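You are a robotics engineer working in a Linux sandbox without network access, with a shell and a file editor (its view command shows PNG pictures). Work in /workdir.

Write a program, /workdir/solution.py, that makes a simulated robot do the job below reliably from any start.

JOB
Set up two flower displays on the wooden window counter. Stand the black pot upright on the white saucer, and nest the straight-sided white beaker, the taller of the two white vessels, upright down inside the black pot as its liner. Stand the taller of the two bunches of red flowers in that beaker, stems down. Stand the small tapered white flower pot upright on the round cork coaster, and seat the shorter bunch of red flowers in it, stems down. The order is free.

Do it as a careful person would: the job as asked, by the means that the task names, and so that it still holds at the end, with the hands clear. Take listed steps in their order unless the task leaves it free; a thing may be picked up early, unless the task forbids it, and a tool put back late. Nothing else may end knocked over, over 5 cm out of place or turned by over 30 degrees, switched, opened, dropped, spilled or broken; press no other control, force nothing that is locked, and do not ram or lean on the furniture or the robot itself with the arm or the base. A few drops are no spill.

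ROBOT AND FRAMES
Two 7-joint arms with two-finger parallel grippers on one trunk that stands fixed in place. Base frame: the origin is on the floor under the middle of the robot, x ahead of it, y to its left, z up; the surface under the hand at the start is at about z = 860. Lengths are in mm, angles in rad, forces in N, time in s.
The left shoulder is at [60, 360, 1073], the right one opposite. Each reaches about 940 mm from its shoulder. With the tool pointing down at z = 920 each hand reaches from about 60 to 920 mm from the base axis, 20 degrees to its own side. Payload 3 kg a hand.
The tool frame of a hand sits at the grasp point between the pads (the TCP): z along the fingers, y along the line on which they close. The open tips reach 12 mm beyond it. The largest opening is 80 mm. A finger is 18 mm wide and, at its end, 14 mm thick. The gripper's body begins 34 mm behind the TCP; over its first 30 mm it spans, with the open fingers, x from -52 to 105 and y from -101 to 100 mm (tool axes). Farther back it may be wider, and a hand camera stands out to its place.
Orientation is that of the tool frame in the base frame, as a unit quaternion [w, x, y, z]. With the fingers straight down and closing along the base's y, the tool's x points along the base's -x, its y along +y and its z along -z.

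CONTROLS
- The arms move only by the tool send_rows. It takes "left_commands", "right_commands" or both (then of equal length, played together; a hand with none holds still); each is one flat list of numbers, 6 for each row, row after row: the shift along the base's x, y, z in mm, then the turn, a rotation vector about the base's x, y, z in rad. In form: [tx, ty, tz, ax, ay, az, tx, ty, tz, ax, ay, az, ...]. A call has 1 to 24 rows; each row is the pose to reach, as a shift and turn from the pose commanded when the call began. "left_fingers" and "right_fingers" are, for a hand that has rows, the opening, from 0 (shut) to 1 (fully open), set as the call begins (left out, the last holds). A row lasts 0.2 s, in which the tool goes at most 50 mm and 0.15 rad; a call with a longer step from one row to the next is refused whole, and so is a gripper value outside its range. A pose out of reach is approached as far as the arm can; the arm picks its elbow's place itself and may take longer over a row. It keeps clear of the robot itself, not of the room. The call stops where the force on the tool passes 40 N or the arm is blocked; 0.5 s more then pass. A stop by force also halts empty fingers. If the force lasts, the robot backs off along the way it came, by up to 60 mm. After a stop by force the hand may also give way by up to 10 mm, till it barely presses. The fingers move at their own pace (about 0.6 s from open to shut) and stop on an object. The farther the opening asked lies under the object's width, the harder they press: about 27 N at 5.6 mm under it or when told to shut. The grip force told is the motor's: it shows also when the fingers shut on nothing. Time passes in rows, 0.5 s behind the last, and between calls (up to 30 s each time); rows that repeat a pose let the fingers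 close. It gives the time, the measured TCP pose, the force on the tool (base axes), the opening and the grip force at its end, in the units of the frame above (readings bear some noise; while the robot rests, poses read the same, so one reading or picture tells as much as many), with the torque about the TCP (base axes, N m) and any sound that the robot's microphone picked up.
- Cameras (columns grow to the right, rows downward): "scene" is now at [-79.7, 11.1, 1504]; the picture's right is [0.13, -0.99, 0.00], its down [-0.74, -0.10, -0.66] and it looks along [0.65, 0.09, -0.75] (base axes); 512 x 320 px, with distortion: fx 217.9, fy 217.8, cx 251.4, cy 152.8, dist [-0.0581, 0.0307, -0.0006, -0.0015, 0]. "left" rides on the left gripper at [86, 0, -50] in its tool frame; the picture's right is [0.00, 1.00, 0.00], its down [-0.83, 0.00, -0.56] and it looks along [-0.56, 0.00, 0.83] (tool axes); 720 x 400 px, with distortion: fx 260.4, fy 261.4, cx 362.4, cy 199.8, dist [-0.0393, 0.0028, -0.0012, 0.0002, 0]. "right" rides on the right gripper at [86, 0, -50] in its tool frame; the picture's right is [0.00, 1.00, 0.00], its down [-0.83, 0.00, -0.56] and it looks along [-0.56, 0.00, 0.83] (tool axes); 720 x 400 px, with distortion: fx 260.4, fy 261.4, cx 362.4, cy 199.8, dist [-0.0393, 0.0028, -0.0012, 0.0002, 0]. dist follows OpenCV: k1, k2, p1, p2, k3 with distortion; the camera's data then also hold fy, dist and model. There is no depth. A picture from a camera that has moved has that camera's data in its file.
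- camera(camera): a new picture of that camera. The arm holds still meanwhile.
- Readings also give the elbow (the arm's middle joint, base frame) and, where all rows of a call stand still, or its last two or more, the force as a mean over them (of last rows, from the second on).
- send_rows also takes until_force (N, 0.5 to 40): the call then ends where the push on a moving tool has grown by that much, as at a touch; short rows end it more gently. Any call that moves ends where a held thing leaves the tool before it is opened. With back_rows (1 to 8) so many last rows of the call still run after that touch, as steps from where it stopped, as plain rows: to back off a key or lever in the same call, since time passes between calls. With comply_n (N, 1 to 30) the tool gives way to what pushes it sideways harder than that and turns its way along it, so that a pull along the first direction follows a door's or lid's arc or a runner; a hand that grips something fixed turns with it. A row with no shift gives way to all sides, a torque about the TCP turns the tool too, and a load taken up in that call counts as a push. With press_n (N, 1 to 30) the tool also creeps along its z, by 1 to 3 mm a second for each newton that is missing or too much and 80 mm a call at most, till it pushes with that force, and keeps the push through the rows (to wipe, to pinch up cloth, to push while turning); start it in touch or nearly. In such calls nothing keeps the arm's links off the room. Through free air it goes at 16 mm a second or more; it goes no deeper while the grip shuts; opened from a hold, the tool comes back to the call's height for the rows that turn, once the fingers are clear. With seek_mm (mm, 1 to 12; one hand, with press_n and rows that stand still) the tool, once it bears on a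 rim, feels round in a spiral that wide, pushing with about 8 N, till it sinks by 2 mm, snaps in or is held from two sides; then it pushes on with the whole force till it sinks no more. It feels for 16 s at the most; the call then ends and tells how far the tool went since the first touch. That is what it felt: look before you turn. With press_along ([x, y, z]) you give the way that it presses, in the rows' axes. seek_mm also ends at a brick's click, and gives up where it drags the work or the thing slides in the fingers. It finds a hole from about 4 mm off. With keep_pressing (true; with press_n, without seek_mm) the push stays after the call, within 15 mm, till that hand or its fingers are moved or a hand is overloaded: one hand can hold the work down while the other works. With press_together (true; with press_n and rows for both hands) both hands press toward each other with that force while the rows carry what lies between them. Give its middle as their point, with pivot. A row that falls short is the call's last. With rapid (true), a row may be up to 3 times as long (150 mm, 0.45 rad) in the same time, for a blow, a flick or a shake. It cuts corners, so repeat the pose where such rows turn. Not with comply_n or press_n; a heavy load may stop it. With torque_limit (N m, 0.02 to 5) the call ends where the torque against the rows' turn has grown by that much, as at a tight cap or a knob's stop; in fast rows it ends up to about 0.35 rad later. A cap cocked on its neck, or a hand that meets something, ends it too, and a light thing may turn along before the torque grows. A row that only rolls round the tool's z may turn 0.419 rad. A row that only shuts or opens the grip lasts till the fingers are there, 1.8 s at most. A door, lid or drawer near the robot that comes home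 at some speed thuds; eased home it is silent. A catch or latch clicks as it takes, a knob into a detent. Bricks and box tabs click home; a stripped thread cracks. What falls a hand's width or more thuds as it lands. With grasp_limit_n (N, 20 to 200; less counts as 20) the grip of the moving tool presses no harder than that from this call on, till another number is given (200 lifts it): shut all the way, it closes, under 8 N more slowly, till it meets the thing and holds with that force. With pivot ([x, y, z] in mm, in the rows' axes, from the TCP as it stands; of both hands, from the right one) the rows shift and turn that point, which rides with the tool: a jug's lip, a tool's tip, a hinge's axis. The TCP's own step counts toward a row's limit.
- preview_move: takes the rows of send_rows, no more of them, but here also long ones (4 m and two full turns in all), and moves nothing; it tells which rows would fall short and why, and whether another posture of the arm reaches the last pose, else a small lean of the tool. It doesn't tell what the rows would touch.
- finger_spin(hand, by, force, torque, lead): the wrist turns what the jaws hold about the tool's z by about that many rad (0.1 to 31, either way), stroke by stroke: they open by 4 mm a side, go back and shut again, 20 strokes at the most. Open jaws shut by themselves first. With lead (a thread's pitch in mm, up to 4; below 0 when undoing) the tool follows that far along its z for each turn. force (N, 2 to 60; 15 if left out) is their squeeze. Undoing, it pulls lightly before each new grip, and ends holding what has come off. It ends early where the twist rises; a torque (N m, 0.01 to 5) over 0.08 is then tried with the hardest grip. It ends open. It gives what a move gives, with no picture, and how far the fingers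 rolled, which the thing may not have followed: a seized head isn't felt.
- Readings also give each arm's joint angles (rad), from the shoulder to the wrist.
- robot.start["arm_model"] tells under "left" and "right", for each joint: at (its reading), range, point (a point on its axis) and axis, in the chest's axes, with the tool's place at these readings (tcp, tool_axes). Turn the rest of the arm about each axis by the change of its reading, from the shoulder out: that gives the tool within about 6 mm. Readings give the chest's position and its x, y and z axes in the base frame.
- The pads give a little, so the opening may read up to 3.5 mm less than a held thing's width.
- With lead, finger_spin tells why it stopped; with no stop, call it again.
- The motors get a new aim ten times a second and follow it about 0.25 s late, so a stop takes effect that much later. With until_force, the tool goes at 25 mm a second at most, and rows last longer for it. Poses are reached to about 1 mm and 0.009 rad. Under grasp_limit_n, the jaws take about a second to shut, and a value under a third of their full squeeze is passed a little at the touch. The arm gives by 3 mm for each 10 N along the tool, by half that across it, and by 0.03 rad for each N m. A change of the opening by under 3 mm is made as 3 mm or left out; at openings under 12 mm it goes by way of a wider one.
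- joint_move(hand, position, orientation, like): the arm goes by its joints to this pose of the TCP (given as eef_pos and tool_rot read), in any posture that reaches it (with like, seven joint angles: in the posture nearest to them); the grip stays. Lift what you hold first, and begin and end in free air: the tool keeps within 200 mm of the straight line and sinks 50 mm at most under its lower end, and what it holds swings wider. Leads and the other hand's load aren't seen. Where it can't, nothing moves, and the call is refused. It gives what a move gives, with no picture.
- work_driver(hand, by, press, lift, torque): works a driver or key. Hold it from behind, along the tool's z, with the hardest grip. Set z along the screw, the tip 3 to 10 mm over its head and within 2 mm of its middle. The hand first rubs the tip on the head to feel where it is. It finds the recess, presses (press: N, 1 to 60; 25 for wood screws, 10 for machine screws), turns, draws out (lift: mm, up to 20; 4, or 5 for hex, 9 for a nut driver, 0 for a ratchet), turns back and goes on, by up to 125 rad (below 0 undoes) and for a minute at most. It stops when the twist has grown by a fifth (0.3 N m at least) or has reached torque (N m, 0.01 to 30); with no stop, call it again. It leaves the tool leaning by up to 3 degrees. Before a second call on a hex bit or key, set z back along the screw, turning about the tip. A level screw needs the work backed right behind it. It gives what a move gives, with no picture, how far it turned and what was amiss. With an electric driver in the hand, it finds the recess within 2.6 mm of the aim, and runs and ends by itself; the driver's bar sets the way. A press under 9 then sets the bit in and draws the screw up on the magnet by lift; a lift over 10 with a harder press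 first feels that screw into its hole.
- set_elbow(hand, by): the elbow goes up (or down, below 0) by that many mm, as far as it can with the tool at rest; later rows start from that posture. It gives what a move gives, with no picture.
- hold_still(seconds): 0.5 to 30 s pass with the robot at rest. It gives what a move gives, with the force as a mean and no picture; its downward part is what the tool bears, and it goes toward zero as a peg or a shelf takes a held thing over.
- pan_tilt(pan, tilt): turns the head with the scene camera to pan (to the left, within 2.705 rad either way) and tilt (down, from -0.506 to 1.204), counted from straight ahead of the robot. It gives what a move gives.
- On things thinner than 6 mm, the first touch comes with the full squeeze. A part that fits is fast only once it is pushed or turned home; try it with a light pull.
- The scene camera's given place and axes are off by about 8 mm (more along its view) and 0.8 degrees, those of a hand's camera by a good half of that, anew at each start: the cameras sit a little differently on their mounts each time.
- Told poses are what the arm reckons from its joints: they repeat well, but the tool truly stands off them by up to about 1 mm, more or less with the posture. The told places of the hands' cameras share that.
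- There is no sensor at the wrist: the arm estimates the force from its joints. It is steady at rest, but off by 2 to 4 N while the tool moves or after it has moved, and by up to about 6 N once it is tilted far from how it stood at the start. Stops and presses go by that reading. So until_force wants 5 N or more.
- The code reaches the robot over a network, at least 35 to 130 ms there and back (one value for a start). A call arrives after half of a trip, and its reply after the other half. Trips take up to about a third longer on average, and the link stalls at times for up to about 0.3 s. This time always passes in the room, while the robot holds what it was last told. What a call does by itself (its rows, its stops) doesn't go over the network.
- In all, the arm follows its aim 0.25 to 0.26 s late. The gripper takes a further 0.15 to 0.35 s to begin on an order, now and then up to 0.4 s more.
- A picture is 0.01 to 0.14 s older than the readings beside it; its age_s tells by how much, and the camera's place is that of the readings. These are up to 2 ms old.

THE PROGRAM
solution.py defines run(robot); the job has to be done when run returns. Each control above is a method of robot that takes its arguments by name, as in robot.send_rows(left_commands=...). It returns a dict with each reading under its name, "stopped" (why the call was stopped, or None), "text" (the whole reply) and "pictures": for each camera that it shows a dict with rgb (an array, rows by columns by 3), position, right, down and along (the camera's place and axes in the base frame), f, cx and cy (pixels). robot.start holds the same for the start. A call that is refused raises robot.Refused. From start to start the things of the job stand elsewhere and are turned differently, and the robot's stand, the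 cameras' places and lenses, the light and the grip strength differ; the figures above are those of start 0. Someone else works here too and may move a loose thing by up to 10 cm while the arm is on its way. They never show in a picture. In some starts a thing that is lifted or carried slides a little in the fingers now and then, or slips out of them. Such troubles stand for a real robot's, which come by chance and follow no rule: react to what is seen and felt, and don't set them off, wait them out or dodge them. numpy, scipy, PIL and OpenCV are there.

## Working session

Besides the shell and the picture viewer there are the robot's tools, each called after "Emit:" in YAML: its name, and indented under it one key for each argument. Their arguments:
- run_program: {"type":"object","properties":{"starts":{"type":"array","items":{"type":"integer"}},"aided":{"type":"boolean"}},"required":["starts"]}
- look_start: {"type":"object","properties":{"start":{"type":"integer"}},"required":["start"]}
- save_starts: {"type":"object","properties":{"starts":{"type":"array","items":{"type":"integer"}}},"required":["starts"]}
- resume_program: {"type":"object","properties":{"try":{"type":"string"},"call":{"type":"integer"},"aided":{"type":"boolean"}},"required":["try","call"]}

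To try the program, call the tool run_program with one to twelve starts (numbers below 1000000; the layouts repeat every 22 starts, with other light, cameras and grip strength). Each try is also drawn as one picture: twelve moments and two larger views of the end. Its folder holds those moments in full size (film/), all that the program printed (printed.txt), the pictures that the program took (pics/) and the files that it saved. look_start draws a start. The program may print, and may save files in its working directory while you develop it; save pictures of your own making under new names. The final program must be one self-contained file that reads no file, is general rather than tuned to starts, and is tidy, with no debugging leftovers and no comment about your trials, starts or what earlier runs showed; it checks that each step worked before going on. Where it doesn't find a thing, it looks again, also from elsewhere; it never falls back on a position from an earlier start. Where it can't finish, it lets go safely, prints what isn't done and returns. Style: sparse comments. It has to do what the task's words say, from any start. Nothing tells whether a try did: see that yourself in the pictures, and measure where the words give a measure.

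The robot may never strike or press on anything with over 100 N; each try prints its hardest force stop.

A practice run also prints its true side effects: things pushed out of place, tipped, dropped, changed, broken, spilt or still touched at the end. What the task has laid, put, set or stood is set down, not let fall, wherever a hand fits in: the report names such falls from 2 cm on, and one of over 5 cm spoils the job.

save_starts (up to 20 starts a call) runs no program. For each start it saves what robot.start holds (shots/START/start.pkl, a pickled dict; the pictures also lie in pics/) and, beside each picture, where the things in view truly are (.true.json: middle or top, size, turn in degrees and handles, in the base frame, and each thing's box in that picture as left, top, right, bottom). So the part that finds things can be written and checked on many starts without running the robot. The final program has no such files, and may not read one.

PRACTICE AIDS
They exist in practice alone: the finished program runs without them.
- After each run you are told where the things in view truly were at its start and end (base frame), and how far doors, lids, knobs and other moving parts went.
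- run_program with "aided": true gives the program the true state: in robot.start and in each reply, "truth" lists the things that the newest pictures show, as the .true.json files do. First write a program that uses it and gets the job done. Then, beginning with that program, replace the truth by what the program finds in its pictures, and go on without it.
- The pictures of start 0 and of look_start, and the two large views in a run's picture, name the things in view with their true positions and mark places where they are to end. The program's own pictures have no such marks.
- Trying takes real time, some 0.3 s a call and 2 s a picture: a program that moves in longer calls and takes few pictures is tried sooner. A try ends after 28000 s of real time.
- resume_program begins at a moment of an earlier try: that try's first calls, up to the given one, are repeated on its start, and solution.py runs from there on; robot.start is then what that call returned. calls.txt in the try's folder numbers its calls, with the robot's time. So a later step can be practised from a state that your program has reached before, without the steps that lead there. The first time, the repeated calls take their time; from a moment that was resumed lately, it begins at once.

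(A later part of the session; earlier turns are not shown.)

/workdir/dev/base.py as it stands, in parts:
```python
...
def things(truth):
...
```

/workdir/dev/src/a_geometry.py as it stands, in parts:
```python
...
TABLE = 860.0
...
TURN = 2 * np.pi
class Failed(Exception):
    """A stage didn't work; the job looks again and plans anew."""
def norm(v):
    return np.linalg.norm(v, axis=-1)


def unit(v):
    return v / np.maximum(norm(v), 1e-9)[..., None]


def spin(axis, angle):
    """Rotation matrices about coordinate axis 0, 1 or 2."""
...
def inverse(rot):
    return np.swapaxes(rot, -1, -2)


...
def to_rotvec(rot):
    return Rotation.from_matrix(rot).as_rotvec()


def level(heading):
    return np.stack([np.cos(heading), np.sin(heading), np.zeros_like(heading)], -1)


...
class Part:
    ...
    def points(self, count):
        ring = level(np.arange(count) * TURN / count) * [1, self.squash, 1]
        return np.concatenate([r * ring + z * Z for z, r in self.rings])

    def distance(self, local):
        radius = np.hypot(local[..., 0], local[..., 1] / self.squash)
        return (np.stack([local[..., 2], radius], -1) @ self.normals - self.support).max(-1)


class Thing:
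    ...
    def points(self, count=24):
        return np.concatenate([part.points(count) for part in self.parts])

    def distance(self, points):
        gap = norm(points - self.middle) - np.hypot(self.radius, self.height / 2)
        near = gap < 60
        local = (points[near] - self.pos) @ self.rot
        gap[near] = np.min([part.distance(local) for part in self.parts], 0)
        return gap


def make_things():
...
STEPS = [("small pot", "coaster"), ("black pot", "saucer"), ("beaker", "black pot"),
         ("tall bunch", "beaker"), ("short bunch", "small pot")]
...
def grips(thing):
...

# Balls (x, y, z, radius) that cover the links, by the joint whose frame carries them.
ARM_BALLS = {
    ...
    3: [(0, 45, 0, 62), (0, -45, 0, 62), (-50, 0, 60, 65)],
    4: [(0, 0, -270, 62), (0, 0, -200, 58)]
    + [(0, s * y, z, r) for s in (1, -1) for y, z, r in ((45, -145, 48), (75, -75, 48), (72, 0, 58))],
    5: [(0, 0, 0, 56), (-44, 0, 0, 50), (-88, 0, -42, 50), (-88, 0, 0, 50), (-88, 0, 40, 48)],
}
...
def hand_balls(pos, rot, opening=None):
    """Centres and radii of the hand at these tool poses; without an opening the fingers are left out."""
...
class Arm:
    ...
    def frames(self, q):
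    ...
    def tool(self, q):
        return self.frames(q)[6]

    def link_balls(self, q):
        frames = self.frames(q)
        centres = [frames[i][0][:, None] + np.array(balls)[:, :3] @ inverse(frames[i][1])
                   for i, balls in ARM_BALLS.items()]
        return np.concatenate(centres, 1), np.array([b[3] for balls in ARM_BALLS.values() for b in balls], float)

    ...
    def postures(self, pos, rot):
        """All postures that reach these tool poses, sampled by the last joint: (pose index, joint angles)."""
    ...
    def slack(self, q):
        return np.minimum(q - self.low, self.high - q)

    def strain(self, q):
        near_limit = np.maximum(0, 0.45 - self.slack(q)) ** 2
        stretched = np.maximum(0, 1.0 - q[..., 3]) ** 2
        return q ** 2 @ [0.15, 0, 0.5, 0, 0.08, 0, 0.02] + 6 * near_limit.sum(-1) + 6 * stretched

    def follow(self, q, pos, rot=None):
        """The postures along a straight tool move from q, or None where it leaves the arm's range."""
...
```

View /workdir/dev/m.png

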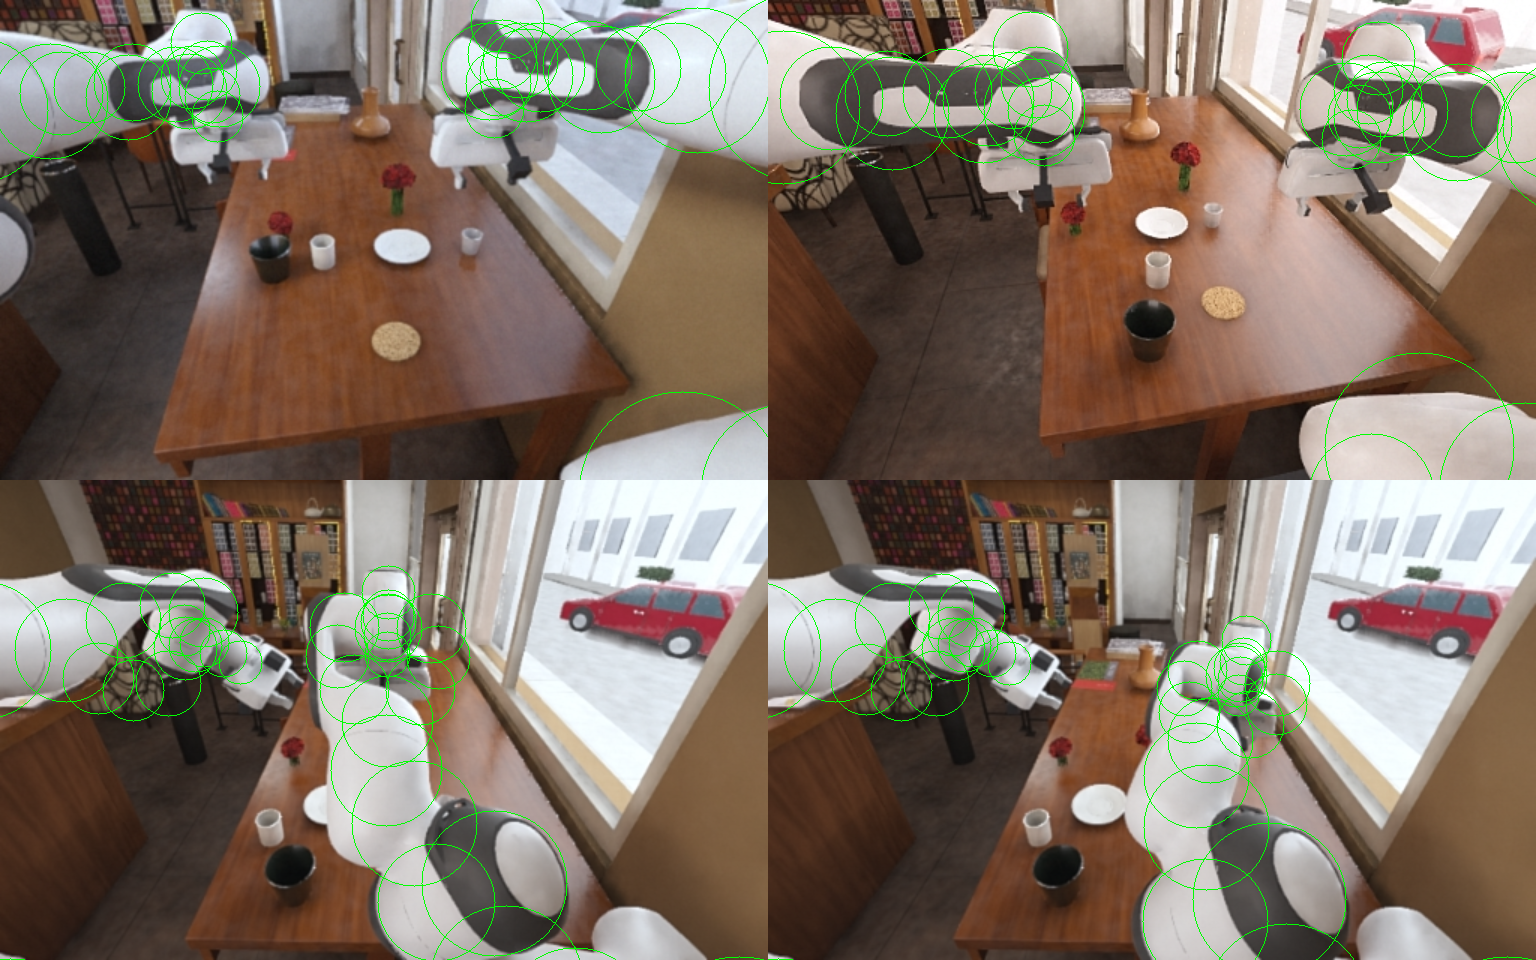

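```bash
cd /workdir; python3 - <<'E'
f='dev/src/a_geometry.py'; s=open(f).read()
s=s.replace('''    4: [(0, 0, -270, 62), (0, 0, -200, 58)]
    + [(0, s * y, z, r) for s in (1, -1) for y, z, r in ((45, -145, 48), (75, -75, 48), (72, 0, 58))],
''','''    4: [(0, 0, -270, 62), (0, 0, -200, 60), (0, 45, -145, 55), (0, 80, -75, 50), (0, 75, 0, 58)],
''')
s=s.replace("# Balls (x, y, z, radius) that cover the links, by the joint whose frame carries them.","# Balls (x, y, z, radius) that cover the right arm's links, by the joint whose frame carries them.")
s=s.replace('''        centres = [frames[i][0][:, None] + np.array(balls)[:, :3] @ inverse(frames[i][1])
''','''        centres = [frames[i][0][:, None] + np.array(balls)[:, :3] * [1, self.sign[0], 1] @ inverse(frames[i][1])
''')
open(f,'w').write(s)
E
cat > dev/src/b_plan.py <<'E'


# ---------------------------------------------------------------- planning

MARGIN = 7.0
TRUNK = np.array([(-110, 0, z, 110) for z in (900, 1100, 1300, 1500)], float)


def joint_line(a, b):
    return np.linspace(a, b, int(np.abs(b - a).max() / 0.035) + 2)


class Plan:
    """One carry: the joint paths down to the grasp, up from it, down to the goal and away from it."""

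    def __init__(self, cost, arm, grip, approach, lift, descent, retreat):
        self.cost, self.arm, self.grip = cost, arm, grip
        self.approach, self.lift, self.descent, self.retreat = approach, lift, descent, retreat


class Planner:
    def __init__(self, arms, things):
        self.arms, self.things = arms, things
        self.outward = level(np.arange(16) * TURN / 16)
        self.fence = None
        self.keep_off = None
        self.random = np.random.default_rng(0)

    def widen_fence(self, points, beyond):
        """The arms stay within a fence round these points, tight on the side of the window."""
        reach = (np.array(points) @ self.outward.T).max(0) + beyond + 250 * np.maximum(0, self.outward[:, 1] + 0.3)
        reach[self.outward[:, 0] < -0.1] += 100
        self.fence = reach if self.fence is None else np.maximum(self.fence, reach)

    def room(self, centres, radii, skip=()):
        """The least clearance of each set of balls from the counter, the fence, the things and the other arm."""
        gap = np.minimum(centres[..., 2] - TABLE + 4, (self.fence - centres @ self.outward.T).min(-1) + 25)
        gap[centres[..., 0] < 120] = 500
        for thing in self.things.values():
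            if thing.pos is not None and thing not in skip:
                gap = np.minimum(gap, thing.distance(centres))
        if self.keep_off is not None:
            spots, sizes = self.keep_off
            apart = (centres ** 2).sum(-1)[..., None] + (spots ** 2).sum(-1) - 2 * centres @ spots.T
            gap = np.minimum(gap, (np.sqrt(np.maximum(apart, 0)) - sizes).min(-1) - 20)
        return (gap - radii).min(-1)

    def hand_room(self, pos, rot, opening, touched=(), skip=()):
        """As `room`, for the hand; its fingers may touch, and its body may come close to, the things `touched`."""
        gap = self.room(*hand_balls(pos, rot, opening), skip=(*touched, *skip))
        centres, radii = hand_balls(pos, rot)
        for thing in touched:
            gap = np.minimum(gap, np.where((thing.distance(centres) - radii).min(-1) > 1, np.inf, 0))
        return gap

    def arm_room(self, arm, q, opening, touched=(), skip=(), load=None):
        pos, rot = arm.tool(q)
        gap = np.minimum(self.room(*arm.link_balls(q), skip=skip), self.hand_room(pos, rot, opening, touched, skip))
        if load is not None:
            gap = np.minimum(gap, self.room(pos[:, None] + load @ inverse(rot), 0.0, skip=skip))
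        return gap

    def ranked(self, arm, pos, rot, opening, touched=(), skip=(), near=None):
        """The best postures for each of these tool poses, as (cost, pose index, joint angles)."""
        gap = self.hand_room(pos, rot, opening, touched, skip)
        usable = np.flatnonzero(gap > MARGIN)
        index, q = arm.postures(pos[usable], rot[usable])
        if not len(q):
            return []
        index = usable[index]
        gap = np.minimum(gap[index], self.room(*arm.link_balls(q), skip=skip))
        cost = arm.strain(q) + (np.maximum(0, 35 - gap) / 16) ** 2
        if near is not None:
            cost += 0.12 * ((q - near) ** 2).sum(1)
        order = [i for i in np.argsort(cost) if gap[i] > MARGIN]
        first = np.unique(2 * index[order] + (q[order, 4] > 0), return_index=True)[1]
        return [(cost[order[i]], index[order[i]], q[order[i]]) for i in np.sort(first)]

    def clear_move(self, arm, q, shift, opening, touched=(), skip=()):
        path = arm.follow(q, arm.tool(q)[0][0] + shift)
        if path is not None and self.arm_room(arm, path, opening, touched, skip).min() > MARGIN - 2:
            return path
        return None

    def stack(self, host):
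        return [t for t in self.things.values()
                if t.pos is not None and norm((t.pos - host.pos)[:2]) < max(t.radius, host.radius) * 0.6]

    def set_down(self, arm, thing, grip, goals, host, near):
        """The best way to stand the held thing at one of the goals: (cost, descent, retreat), or None."""
        touched = [t for t in self.stack(host) if t is not thing] if host else []
        top = max([t.pos[2] + t.height for t in touched], default=TABLE)
        yaws = np.tile(spin(2, np.arange(24) * TURN / 24), (len(goals), 1, 1))
        feet = np.repeat(goals, 24, 0)
        options = self.ranked(arm, feet + yaws @ grip.pos, yaws @ grip.rot, grip.free, touched, [thing], near)
        for cost, i, q in options[:10]:
            rise = max(40, top + 22 - feet[i, 2])
            up = self.clear_move(arm, q, rise * Z, grip.free, touched, [thing])
            away = self.clear_move(arm, q, yaws[i] @ grip.back, grip.free, touched, [thing])
            if up is not None and away is not None:
                return cost, up[::-1], away
        return None

    def carry(self, thing, goals, host, penalty):
        """The cheapest plan to take the thing and stand it at one of the goals, or None."""
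        choices = grips(thing)
        pos = thing.pos + np.array([g.pos for g in choices]) @ thing.rot.T
        rot = thing.rot @ np.array([g.rot for g in choices])
        touched = self.stack(thing)
        picks = [(cost + choices[i].cost + penalty(arm, pos[i], rot[i]), arm, choices[i], q)
                 for arm in self.arms.values()
                 for cost, i, q in self.ranked(arm, pos, rot, choices[0].free, touched)]
        picks.sort(key=lambda pick: pick[0])
        rise = max([50] + [t.pos[2] + t.height + 22 - thing.pos[2] for t in touched if t is not thing])
        best = None
        for count, (cost, arm, grip, q) in enumerate(picks[:300]):
            if best and (cost > best.cost - 0.3 or count > 60):
                break
            drop = self.set_down(arm, thing, grip, goals, host, q)
            if drop is None or (best and cost + drop[0] > best.cost):
                continue
            away = self.clear_move(arm, q, thing.rot @ grip.back, grip.free, touched)
            lift = self.clear_move(arm, q, rise * Z, grip.free, [t for t in touched if t is not thing], [thing])
            if away is not None and lift is not None:
                best = Plan(cost + drop[0], arm, grip, away[::-1], lift, *drop[1:])
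        return best

    def route(self, arm, start, goal, opening, held=None):
        """Joint waypoints from start to goal along which the arm and the held thing stay clear, or None."""
        load, skip = None, ()
        ends, start_rot = arm.tool(np.array([start, goal]))
        if held:
            load, skip = (held.pos + held.points(12) @ held.rot.T - ends[0]) @ start_rot[0], (held,)
        spare = 0.75 * self.arm_room(arm, np.array([start, goal]), opening, skip=skip, load=load) - 1

        def free(a, b):
            q = joint_line(a, b)
            need = np.minimum(22, (spare + 0.15 * norm(arm.tool(q)[0][:, None] - ends)).min(1))
            return (self.arm_room(arm, q, opening, skip=skip, load=load) > need).all()

        def raised(q, pos):
            found = [q]
            for rise in (45, 100, 170, 250):
                inward = unit((arm.shoulder - pos) * [1, 1, 0]) * rise * (0.5 if q[3] < 1.5 else 0)
                path = arm.follow(q, pos + rise * Z + inward)
                if path is not None and free(q, path[-1]):
                    found.append(path[-1])
            return found

        if free(start, goal):
            return [goal]
        firsts, lasts = raised(start, ends[0]), raised(goal, ends[1])
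        pairs = sorted(np.ndindex(len(firsts), len(lasts)), key=lambda p: (max(p), sum(p)))
        for i, j in pairs:
            if free(firsts[i], lasts[j]):
                return [firsts[i], lasts[j], goal]
        for trial in range(400):
            i, j = pairs[self.random.integers(len(pairs))]
            via = (firsts[i] + lasts[j]) / 2 + self.random.normal(0, 0.2 + trial / 600, 7)
            if arm.slack(via).min() > 0.15 and free(firsts[i], via) and free(via, lasts[j]):
                return [firsts[i], via, lasts[j], goal]
        return None

    def viewpoints(self, arm, mount, point, near, slopes, distances, blockers=None, shun=None):
        """Postures from which the hand's camera sees the point, the best first."""
        heading, slope, far, sign = (a.ravel() for a in np.meshgrid(
            np.arange(16) * TURN / 16, slopes, distances, (1, -1), indexing="ij"))
        along = level(heading) * np.cos(slope)[:, None] - Z * np.sin(slope)[:, None]
        right = level(heading + np.pi / 2) * sign[:, None]
        rot = np.stack([right, np.cross(along, right), along], -1) @ mount[1].T
        eye = point - along * far[:, None]
        pos = eye - rot @ mount[0]
        sight = point - along[:, None] * (far[:, None] * np.linspace(0.2, 1, 12))[..., None]
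        open_by = np.min([t.distance(sight).min(1) for t in self.things.values()
                          if t.pos is not None and norm((t.pos - point)[:2]) > 45], 0, initial=100)
        if blockers is not None:
            open_by = np.minimum(open_by, (norm(sight[:, :, None] - blockers[0]) - blockers[1]).min((1, 2)))
        extra = (np.maximum(0, 40 - open_by) / 20) ** 2 + 4 * (slope - slopes[0]) ** 2 + np.abs(far - distances[0]) / 100
        extra += (np.maximum(0, 60 - self.hand_room(pos, rot, 80)) / 15) ** 2
        for other in shun or ():
            extra += 4 * (norm(eye - other) < 130)
        options = [(cost + extra[i], q) for cost, i, q in self.ranked(arm, pos, rot, 80, near=near)]
        return [q for _, q in sorted(options, key=lambda option: option[0])]
E
cat > dev/tplan.py <<'E'
import sys,pickle,time,json; sys.path.insert(0,'/workdir/dev')
import base
for f in('a_geometry','b_plan'): exec(open(f'/workdir/dev/src/{f}.py').read())
NM={'pot':'black pot','small':'small pot','tall':'tall bunch','short':'short bunch'}
np.set_printoptions(precision=2,suppress=True,linewidth=170)
for s in map(int,sys.argv[1:]):
    st=pickle.load(open(f'/workdir/shots/{s}/start.pkl','rb')); T={}
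    for c in('scene','left','right'): T.update(base.things(json.load(open(f'/workdir/shots/{s}/pics/000_{c}.true.json'))['things']))
    th=make_things(); arms={h:Arm(st,h) for h in('left','right')}
    for n,t in T.items():
        o=th[NM.get(n,n)]; o.pos=np.array([*t['centre'][:2],860.]); o.rot=spin(2,np.radians(t['yaw']))
    P=Planner(arms,th); P.widen_fence([t.pos for t in th.values()]+[a.shoulder for a in arms.values()],160)
    print('start',s)
    for n,h in STEPS:
        t0=time.time(); o,H=th[n],th[h]; goal=H.pos+H.seat*Z
        p=P.carry(o,goal[None],H,lambda *a:0)
        if p is None: print('  ',n,'NO PLAN'); o.pos=goal; continue
        a=p.arm; r0=P.route(a,np.array(st[a.side+'_joint angles']),p.approach[0],p.grip.free)
        o.pos=o.pos+a.tool(p.lift[-1])[0][0]-a.tool(p.lift[0])[0][0]
        r1=P.route(a,p.lift[-1],p.descent[0],p.grip.free,o)
        o.pos=goal; o.rot=a.tool(p.descent[-1])[1][0]@p.grip.rot.T
        print('  %-11s %-5s c%.1f g%.1f lean %2.0f'%(n,a.side,p.cost,p.grip.cost,np.degrees(np.arccos(-p.grip.rot[2,2]))),p.approach[-1].round(1),p.descent[-1].round(1),r0 and len(r0),r1 and len(r1),'%.1fs'%(time.time()-t0))
E
python3 dev/tplan.py $(seq 0 21) > dev/o.txt; head -18 dev/o.txt; echo ...; grep -E "start|NO|None|c[4-9]\.|c[1-9][0-9]" dev/o.txt | grep -B1 -v start | grep -v '^--'
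```

```text
start 0
  small pot   right c0.5 g0.0 lean  0 [ 0.2  0.2  0.1  2.3 -0.   0.6 -0. ] [ 0.4 -0.2  0.1  2.8  0.1  0.5 -0.1] 1 1 0.8s
  black pot   left  c0.3 g0.0 lean  8 [ 0.4 -0.1  0.2  2.6  0.1  0.8 -1.5] [ 0.4  0.4  0.   1.8  0.1  1.  -1. ] 1 1 0.3s
  beaker      left  c0.1 g0.0 lean  0 [ 0.2 -0.1  0.   2.6  0.   0.6 -0. ] [ 0.3  0.3  0.2  2.1 -0.1  0.8 -0. ] 1 3 0.2s
  tall bunch  left  c0.7 g0.0 lean 90 [ 0.7  1.   0.2  1.2 -1.8  1.6  0.6] [ 0.7  0.9  0.2  1.2 -1.2  2.3  0.7] 3 3 0.1s
  short bunch left  c0.3 g0.1 lean  0 [ 0.1  0.7  0.1  1.4 -0.   1.  -0.4] [ 0.7  0.4  0.3  1.8 -0.2  0.9 -0.4] 1 3 0.1s
start 1
  small pot   right c0.4 g0.0 lean  0 [ 0.1 -0.  -0.2  2.6 -0.   0.5 -0.4] [ 1.  -0.  -0.   2.6 -0.   0.6 -0.1] 1 3 0.2s
  black pot   right c0.2 g0.0 lean  8 [ 0.3 -0.1  0.2  2.6  0.1  0.8 -1.2] [ 0.2  0.4  0.   1.9  0.1  0.9 -0.7] 1 1 0.2s
  beaker      right c0.1 g0.0 lean  0 [ 0.7  0.4  0.2  1.9 -0.1  0.8 -0. ] [ 0.2  0.3  0.1  2.  -0.   0.8  0.1] 1 3 2.0s
  tall bunch  right c1.1 g0.0 lean 90 [-0.2  0.8  0.2  1.4  2.4  0.7 -1.2] [-0.3  0.6  0.2  1.8  1.2  1.8 -0.8] 1 1 0.0s
  short bunch right c5.4 g3.1 lean 53 [ 0.8  1.3 -0.9  0.9  0.1  0.6 -2. ] [ 1.1  0.4 -0.   1.9 -0.2  1.7 -0.2] 3 3 0.2s
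start 2
  small pot   right c0.4 g0.0 lean  0 [-0.   0.8  0.   1.4 -0.   1.  -0.6] [ 0.1 -0.1  0.   2.6  0.   0.6 -0.7] 1 1 0.3s
  black pot   right c0.4 g0.0 lean  8 [ 0.3 -0.1  0.2  2.6  0.2  0.7 -0.5] [0.1 0.7 0.  1.4 0.1 1.  0.3] 1 3 0.4s
  beaker      right c0.2 g0.0 lean  0 [ 0.2  0.2  0.1  2.2 -0.   0.7 -0.2] [ 0.2  0.8  0.   1.3 -0.   1.1 -0.1] 1 3 0.1s
  tall bunch  right c1.2 g0.0 lean 90 [-0.2  1.   0.3  1.   2.5  0.5 -1.2] [-0.1  0.5  0.1  1.9  2.2  1.  -1. ] 1 3 0.1s
  short bunch left  c0.4 g0.2 lean 14 [ 0.4  1.   0.1  1.  -0.2  1.   0.6] [ 0.9  0.8  0.2  1.3 -0.3  0.8  0.4] 1 3 0.1s
...
start 1
  short bunch right c5.4 g3.1 lean 53 [ 0.8  1.3 -0.9  0.9  0.1  0.6 -2. ] [ 1.1  0.4 -0.   1.9 -0.2  1.7 -0.2] 3 3 0.2s
start 17
   beaker NO PLAN
start 18
   beaker NO PLAN
start 19
  short bunch right c4.9 g2.2 lean 37 [ 0.4  1.3 -0.5  0.6 -0.1  1.  -2. ] [ 0.7 -0.1 -0.   2.5 -0.4  1.3 -0.4] 1 1 0.2s
```

```bash
cd /workdir; cat > dev/src/d_motion.py <<'E'


# ---------------------------------------------------------------- moving

PARKED = np.array([0.1, -0.45, 0.0, 2.0, 0.0, 1.55, 0.1])


class Hands:
    """The robot's controls, with the readings, the commanded poses and the held thing kept up to date."""

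    def __init__(self, robot, arms, planner):
        self.robot, self.arms, self.planner = robot, arms, planner
        self.state = dict(robot.start)
        self.aim = {arm: self.tool(arm) for arm in arms.values()}
        self.held, self.holder, self.in_hand = None, None, None

    def call(self, control, **args):
        reply = getattr(self.robot, control)(**args)
        self.state.update(reply)
        if self.held:
            pos, rot = self.tool(self.holder)
            self.held.pos, self.held.rot = pos + rot @ self.in_hand[0], rot @ self.in_hand[1]
        return reply

    def other(self, arm):
        return self.arms["left" if arm.side == "right" else "right"]

    def joints(self, arm):
        return np.array(self.state[arm.side + "_joint angles"], float)

    def opening(self, arm):
        return self.state[arm.side + "_gripper_width"]

    def tool(self, arm):
        rot = Rotation.from_quat(np.roll(self.state[arm.side + "_tool_rot"], -1)).as_matrix()
        return np.array(self.state[arm.side + "_eef_pos"], float), rot

    def balls(self, arm):
        centres, radii = arm.balls(self.joints(arm), self.opening(arm))
        return centres[0], radii

    def hold(self, arm, thing):
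        pos, rot = self.tool(arm)
        self.held, self.holder, self.in_hand = thing, arm, ((thing.pos - pos) @ rot, rot.T @ thing.rot)

    def fingers(self, arm, opening):
        self.call("send_rows", **{arm.side + "_commands": [0.0] * 6, arm.side + "_fingers": opening / 80})
        return self.opening(arm)

    def line(self, arm, pos, rot=None, step=12.0, force=None):
        """Move the tool straight to the pose; returns why it stopped on the way, or None."""
        start, start_rot = self.aim[arm]
        rot = start_rot if rot is None else rot
        move = np.r_[pos - start, to_rotvec(rot @ start_rot.T)]
        count = int(max(norm(move[:3]) / step, norm(move[3:]) / 0.07)) + 1
        guard = {"until_force": force} if force else {}
        for done in range(0, count, 24):
            rows = np.arange(1, min(24, count - done) + 1)[:, None] * move / count
            stopped = self.call("send_rows", **{arm.side + "_commands": rows.ravel().tolist()}, **guard)["stopped"]
            if stopped:
                self.aim[arm] = self.tool(arm)
                return stopped
        self.aim[arm] = (pos, rot)
        if norm(self.tool(arm)[0] - pos) > 6:
            self.aim[arm] = self.tool(arm)
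            return "it fell short"
        return None

    def keep_off(self, arm, postures=()):
        """Have the planner keep clear of the trunk and of this arm, as it stands and in these postures."""
        q = np.array([self.joints(arm), *postures])
        centres, radii = arm.link_balls(q)
        pos, rot = arm.tool(q)
        hand = np.array([(0, -60, -75, 55), (0, 60, -75, 55), (0, 0, -20, 62), (70, 0, -70, 45), (0, 0, -130, 60)])
        centres = np.concatenate([centres, pos[:, None] + hand[:, :3] @ inverse(rot)], 1).reshape(-1, 3)
        radii = np.tile(np.r_[radii, hand[:, 3]], len(q))
        self.planner.keep_off = np.r_[centres, TRUNK[:, :3]], np.r_[radii, TRUNK[:, 3]]

    def go(self, arm, goal):
        """Move by the joints to this posture, round whatever is in the way."""
        self.keep_off(self.other(arm))
        q = self.joints(arm)
        route = self.planner.route(arm, q, goal, self.opening(arm), self.held if arm is self.holder else None)
        if route is None:
            raise Failed(f"no free way for the {arm.side} arm")
        for waypoint in route:
            for q in np.linspace(q, waypoint, int(np.ceil((np.abs(waypoint - q).max() - 0.02) / 0.8)) + 1)[1:]:
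                pos, rot = (a[0] for a in arm.tool(q))
                quat = np.roll(Rotation.from_matrix(rot).as_quat(), 1)
                stopped = self.call("joint_move", hand=arm.side, position=pos.tolist(), orientation=quat.tolist(),
                                    like=q.tolist())["stopped"]
                self.aim[arm] = self.tool(arm) if stopped else (pos, rot)
                if stopped:
                    raise Failed(stopped)

    def park(self, arm):
        self.go(arm, PARKED)
E
cat > dev/phys.py <<'E'

import sys; sys.path.insert(0,'/workdir/dev')
import base
NM={'pot':'black pot','small':'small pot','tall':'tall bunch','short':'short bunch'}
def run(robot):
    np.set_printoptions(precision=2,suppress=True,linewidth=170)
    arms={h:Arm(robot.start,h) for h in('left','right')}; th=make_things(); P=Planner(arms,th); H=Hands(robot,arms,P)
    oc=H.call; TR={}
    def call(c,**a):
        r=oc(c,**a)
        if r.get('stopped'): print('      STOP',c,r['stopped'])
        for n,t in base.things(r.get('truth') or []).items(): TR[NM.get(n,n)]=t
        return r
    H.call=call
    for n,t in base.things(robot.start['truth']).items(): TR[NM.get(n,n)]=t
    def sync():
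        for n,t in TR.items():
            o=th[n]
            if o is not H.held: o.pos=np.array(t['centre'],float)-o.height/2*Z; o.rot=spin(2,np.radians(t['yaw']))
    def say(tag,a,n):
        t=TR[n]; print('   ',tag,'t',H.state['clock'],'w',H.opening(a),'F',H.state[a.side+'_wrist_force'],'true',t['centre'],t['yaw'],'tilt',t['tilt'],'err',(t['centre']-th[n].middle).round(0))
    sync(); P.widen_fence([t.pos for t in th.values()]+[a.shoulder for a in arms.values()],160)
    for a in arms.values(): H.park(a)
    for n,h in STEPS:
        sync(); o,host=th[n],th[h]; P.keep_off=None
        p=P.carry(o,(host.pos+host.seat*Z)[None],host,lambda *a:0)
        if p is None: print(n,'NO PLAN'); continue
        a,g=p.arm,p.grip; print(n,a.side,'cost %.1f lean %.0f'%(p.cost,np.degrees(np.arccos(-g.rot[2,2]))))
        try:
            H.park(H.other(a)); H.fingers(a,g.free); H.go(a,p.approach[0]); say('pre',a,n); print('      dq',H.joints(a)-p.approach[0]); sync()
            pos,rot=o.pos+o.rot@g.pos,o.rot@g.rot
            H.line(a,pos+o.rot@g.back,rot); H.line(a,pos,force=12); say('at',a,n); print('      dq',H.joints(a)-p.approach[-1])
            H.fingers(a,30 if g.inside else 0); say('shut',a,n); H.hold(a,o)
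            H.line(a,pos+50*Z); say('up',a,n); call('camera',camera=a.side)
            H.go(a,p.descent[0]); say('hover',a,n); sync()
            t=TR[n]; err=np.array(t['centre'])-o.middle
            tp=H.aim[a][0]; goal=tp+(host.pos+host.seat*Z-o.pos-err)
            H.line(a,np.r_[goal[:2],tp[2]]); H.line(a,goal+14*Z,force=10); say('low',a,n)
            H.line(a,goal-4*Z,step=2,force=6); say('down',a,n); print('      above goal',H.tool(a)[0]-goal,'dq',H.joints(a)-p.descent[-1]); call('camera',camera=a.side)
            H.held=None; H.fingers(a,g.free); say('open',a,n)
            pos,rot=H.aim[a]; H.line(a,pos+rot@g.rot.T@g.back); say('away',a,n)
        except Failed as e:
            print('FAILED',e); say('fail',a,n); H.held=None; return
    for a in arms.values(): H.park(a)
E
cat dev/src/{a_geometry,b_plan,d_motion}.py dev/phys.py > solution.py
```

```text
(no output)
```

Emit:
run_program:
  starts: [0]
  aided: true

```text
start 0: the program ran to its end; ended at 146 s after 90 calls; force stops 0; side effects: none; picture: runs/008_start0/film.png
truly, at the start (base frame, mm): flower pot middle [352.0, 159.0, 903.0], turned 95.0 degrees; saucer middle [591.0, 107.0, 870.0], turned 174.0 degrees; beaker middle [486.0, 244.0, 895.0], turned 43.0 degrees; bunch of flowers middle [771.0, -39.0, 945.0], turned -83.0 degrees; shelf cup top [486.0, 244.0, 864.0], turned 43.0 degrees; flower pot middle [565.0, -200.0, 888.0], turned -159.0 degrees; coaster middle [391.0, -186.0, 863.0], turned 170.0 degrees; bunch of flowers middle [781.0, 252.0, 910.0], turned 145.0 degrees; flowers red pot top [565.0, -200.0, 865.0], turned -159.0 degrees
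truly, at the end (base frame, mm): flower pot middle [591.0, 107.0, 909.0], turned 141.0 degrees; saucer middle [591.0, 107.0, 870.0], turned 174.0 degrees; beaker middle [591.0, 107.0, 906.0], turned 31.0 degrees; flowers yellow pot top [591.0, 107.0, 871.0], turned 141.0 degrees; bunch of flowers middle [781.0, -9.0, 899.0], turned -72.0 degrees; shelf cup top [591.0, 107.0, 875.0], turned 31.0 degrees; flower pot middle [391.0, -186.0, 894.0], turned -150.0 degrees; coaster middle [391.0, -186.0, 863.0], turned 170.0 degrees; bunch of flowers middle [392.0, -185.0, 920.0], turned 91.0 degrees; flowers red pot top [391.0, -186.0, 871.0], turned -150.0 degrees
 true [591.0, 107.0, 906.0] 31.0 tilt 0 err [ 1.  2. -0.]
tall bunch left cost 0.7 lean 90
    pre t 89.1 w 77.6 F [2.6, 0.7, 2.9] true [771.0, -39.0, 945.0] -83.0 tilt 0 err [0. 0. 0.]
      dq [ 0.02 -0.   -0.04 -0.    0.03 -0.02 -0.  ]
    at t 92.9 w 77.6 F [-0.1, -0.3, 3.8] true [771.0, -39.0, 945.0] -83.0 tilt 0 err [0. 0. 0.]
      dq [ 0.03 -0.   -0.05 -0.01  0.04 -0.02  0.  ]
    shut t 94.5 w 0.0 F [0.0, -0.2, 4.0] true [782.0, -11.0, 899.0] -71.0 tilt 76 err [ 11.  28. -46.]
    up t 96.1 w 0.0 F [0.5, -1.8, 2.2] true [781.0, -9.0, 899.0] -72.0 tilt 76 err [ 10.  30. -96.]
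    hover t 99.9 w 0.0 F [1.4, 0.9, 3.0] true [781.0, -9.0, 899.0] -72.0 tilt 76 err [ 189. -116. -159.]
    low t 107.9 w 0.0 F [3.5, -0.6, 0.8] true [781.0, -9.0, 899.0] -72.0 tilt 76 err [ 380. -232. -235.]
    down t 110.5 w 0.0 F [3.2, -1.0, 3.3] true [781.0, -9.0, 899.0] -72.0 tilt 76 err [ 380. -232. -217.]
      above goal [-0.29  0.08 -3.7 ] dq [-0.03 -0.87  0.09  0.93  0.24  0.    0.13]
    open t 112.0 w 78.0 F [2.8, -1.0, 3.4] true [781.0, -9.0, 899.0] -72.0 tilt 76 err [ 380. -232. -217.]
    away t 113.5 w 78.0 F [2.1, 0.4, 2.8] true [781.0, -9.0, 899.0] -72.0 tilt 76 err [ 380. -232. -217.]
short bunch left cost 0.3 lean 0
    pre t 117.7 w 78.0 F [-2.1, 0.1, 1.9] true [781.0, 252.0, 910.0] 145.0 tilt 0 err [0. 0. 0.]
      dq [-0.01  0.01  0.01 -0.01 -0.01  0.01  0.  ]
    at t 121.9 w 78.0 F [1.1, 0.1, 3.4] true [781.0, 252.0, 910.0] 145.0 tilt 0 err [0. 0. 0.]
      dq [-0.01  0.    0.01 -0.01 -0.01  0.01  0.  ]
    shut t 123.6 w 65.9 F [1.5, 0.2, 3.8] true [781.0, 253.0, 910.0] 146.0 tilt 0 err [0. 1. 0.]
    up t 125.2 w 65.9 F [-1.3, 0.4, 1.0] true [781.0, 253.0, 959.0] 146.0 tilt 0 err [ 0.  1. -0.]
    hover t 132.3 w 65.9 F [0.4, 0.6, 1.4] true [391.0, -186.0, 992.0] 91.0 tilt 0 err [ 0. -0. -0.]
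    low t 135.9 w 65.9 F [0.0, 1.6, 2.8] true [392.0, -185.0, 935.0] 91.0 tilt 0 err [ 1.  1. -1.]
      STOP send_rows stopped in row 10 (left hand): the force on the tool changed by as much as was asked; the commanded pose now lies on the row's line, as far along as the tool got
    down t 138.8 w 65.9 F [0.7, 0.6, 4.8] true [392.0, -185.0, 920.0] 91.0 tilt 0 err [ 1.  1. -1.]
      above goal [ 0.17 -0.1  -1.02] dq [-0.02  0.    0.02 -0.   -0.01  0.    0.01]
    open t 140.1 w 80.0 F [0.7, 0.8, 3.8] true [392.0, -185.0, 920.0] 91.0 tilt 0 err [ 1.  1. -1.]
    away t 141.8 w 80.0 F [-1.8, -0.7, 0.7] true [392.0, -185.0, 920.0] 91.0 tilt 0 err [ 1.  1. -1.]
```

```bash
cd /workdir; d=$(ls -d runs/* | tail -1); echo $d; cut -c1-150 $d/printed.txt | head -40
```

```text
runs/008_start0
small pot right cost 0.5 lean 0
    pre t 8.2 w 80.0 F [-1.3, 0.8, 1.2] true [565.0, -200.0, 888.0] -159.0 tilt 0 err [0. 0. 0.]
      dq [ 0.02  0.   -0.02 -0.    0.01  0.   -0.  ]
    at t 12.6 w 80.0 F [-1.0, -1.1, 1.8] true [565.0, -200.0, 888.0] -159.0 tilt 0 err [0. 0. 0.]
      dq [ 0.01  0.   -0.01 -0.    0.01  0.   -0.01]
    shut t 14.3 w 49.1 F [-1.3, -1.5, 0.7] true [565.0, -200.0, 888.0] -159.0 tilt 0 err [0. 0. 0.]
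    up t 15.9 w 49.1 F [-1.8, -0.9, -0.8] true [565.0, -201.0, 938.0] -159.0 tilt 0 err [-0. -1. -0.]
    hover t 17.6 w 49.1 F [-2.0, -0.3, -0.5] true [391.0, -186.0, 933.0] -150.0 tilt 0 err [-0.  0. -0.]
    low t 19.9 w 49.1 F [0.0, -1.4, -1.3] true [391.0, -186.0, 908.0] -150.0 tilt 0 err [ 0. -0. -0.]
      STOP send_rows stopped in row 10 (right hand): the force on the tool changed by as much as was asked; the commanded pose now lies on the row's l
    down t 22.6 w 49.1 F [-1.3, -1.7, 1.1] true [391.0, -186.0, 894.0] -150.0 tilt 0 err [-0. -0. -0.]
      above goal [0.25 0.52 0.  ] dq [-0.01  0.    0.01 -0.    0.01  0.   -0.01]
    open t 23.9 w 80.0 F [-1.4, -1.5, 0.7] true [391.0, -186.0, 894.0] -150.0 tilt 0 err [-0. -0. -0.]
    away t 25.8 w 80.0 F [-1.1, -0.2, -0.2] true [391.0, -186.0, 894.0] -150.0 tilt 0 err [-0. -0. -0.]
black pot left cost 0.3 lean 8
    pre t 34.1 w 28.5 F [-0.2, -1.4, 2.9] true [352.0, 159.0, 903.0] 95.0 tilt 0 err [0. 0. 0.]
      dq [ 0.01  0.   -0.01 -0.   -0.01  0.    0.01]
    at t 38.1 w 28.5 F [-0.1, 1.1, 2.9] true [352.0, 159.0, 903.0] 95.0 tilt 0 err [0. 0. 0.]
      dq [ 0.01  0.   -0.01  0.   -0.   -0.    0.01]
    shut t 39.3 w 2.7 F [-0.2, 1.3, 2.8] true [351.0, 155.0, 903.0] 101.0 tilt 0 err [-1. -4.  0.]
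    up t 41.0 w 2.7 F [-0.5, -0.4, -2.0] true [351.0, 156.0, 953.0] 101.0 tilt 0 err [-0. -4.  0.]
    hover t 43.1 w 2.7 F [-0.1, -0.1, 0.7] true [593.0, 104.0, 950.0] 141.0 tilt 0 err [ 3. -3. -0.]
    low t 45.5 w 2.7 F [0.2, 0.7, 3.5] true [591.0, 107.0, 925.0] 141.0 tilt 0 err [ 2. -4. -1.]
    down t 48.0 w 2.7 F [0.0, 1.1, 6.6] true [591.0, 107.0, 909.0] 141.0 tilt 0 err [ 2. -4. -0.]
      above goal [ 0.66  0.11 -2.05] dq [-0.04 -0.01  0.03  0.01 -0.02 -0.01  0.  ]
    open t 49.8 w 27.7 F [0.7, 0.6, 4.0] true [591.0, 107.0, 909.0] 141.0 tilt 0 err [ 2. -4. -0.]
    away t 51.6 w 27.7 F [-0.8, 2.5, 1.3] true [591.0, 107.0, 909.0] 141.0 tilt 0 err [ 2. -4. -0.]
beaker left cost 0.1 lean 0
    pre t 55.7 w 5.5 F [-0.4, 0.3, 3.1] true [486.0, 244.0, 895.0] 43.0 tilt 0 err [0. 0. 0.]
      dq [ 0.04 -0.   -0.04  0.   -0.01 -0.    0.01]
    at t 59.6 w 5.5 F [-0.6, 1.3, 3.3] true [486.0, 244.0, 895.0] 43.0 tilt 0 err [0. 0. 0.]
      dq [ 0.04  0.   -0.04 -0.   -0.01  0.    0.  ]
    shut t 65.2 w 20.3 F [-0.8, 2.2, 4.8] true [487.0, 245.0, 895.0] 44.0 tilt 0 err [1. 1. 0.]
    up t 66.8 w 20.7 F [-0.3, -0.5, 0.0] true [486.0, 245.0, 944.0] 44.0 tilt 0 err [0. 1. 0.]
    hover t 70.6 w 20.7 F [-1.0, 1.3, 1.5] true [592.0, 108.0, 1008.0] 31.0 tilt 0 err [1. 1. 0.]
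    low t 75.5 w 20.7 F [-0.2, 0.1, 2.5] true [591.0, 106.0, 920.0] 31.0 tilt 0 err [ 1.  1. -1.]
      STOP send_rows stopped in row 10 (left hand): the force on the tool changed by as much as was asked; the commanded pose now lies on the row's li
    down t 78.4 w 20.7 F [1.2, 0.3, 3.4] true [591.0, 106.0, 906.0] 31.0 tilt 0 err [ 1.  1. -0.]
      above goal [ 0.04 -0.28 -0.24] dq [-0.   -0.    0.   -0.   -0.01  0.    0.  ]
    open t 79.9 w 5.9 F [1.2, 0.2, 2.6] true [591.0, 107.0, 906.0] 31.0 tilt 0 err [ 1.  2. -0.]
```

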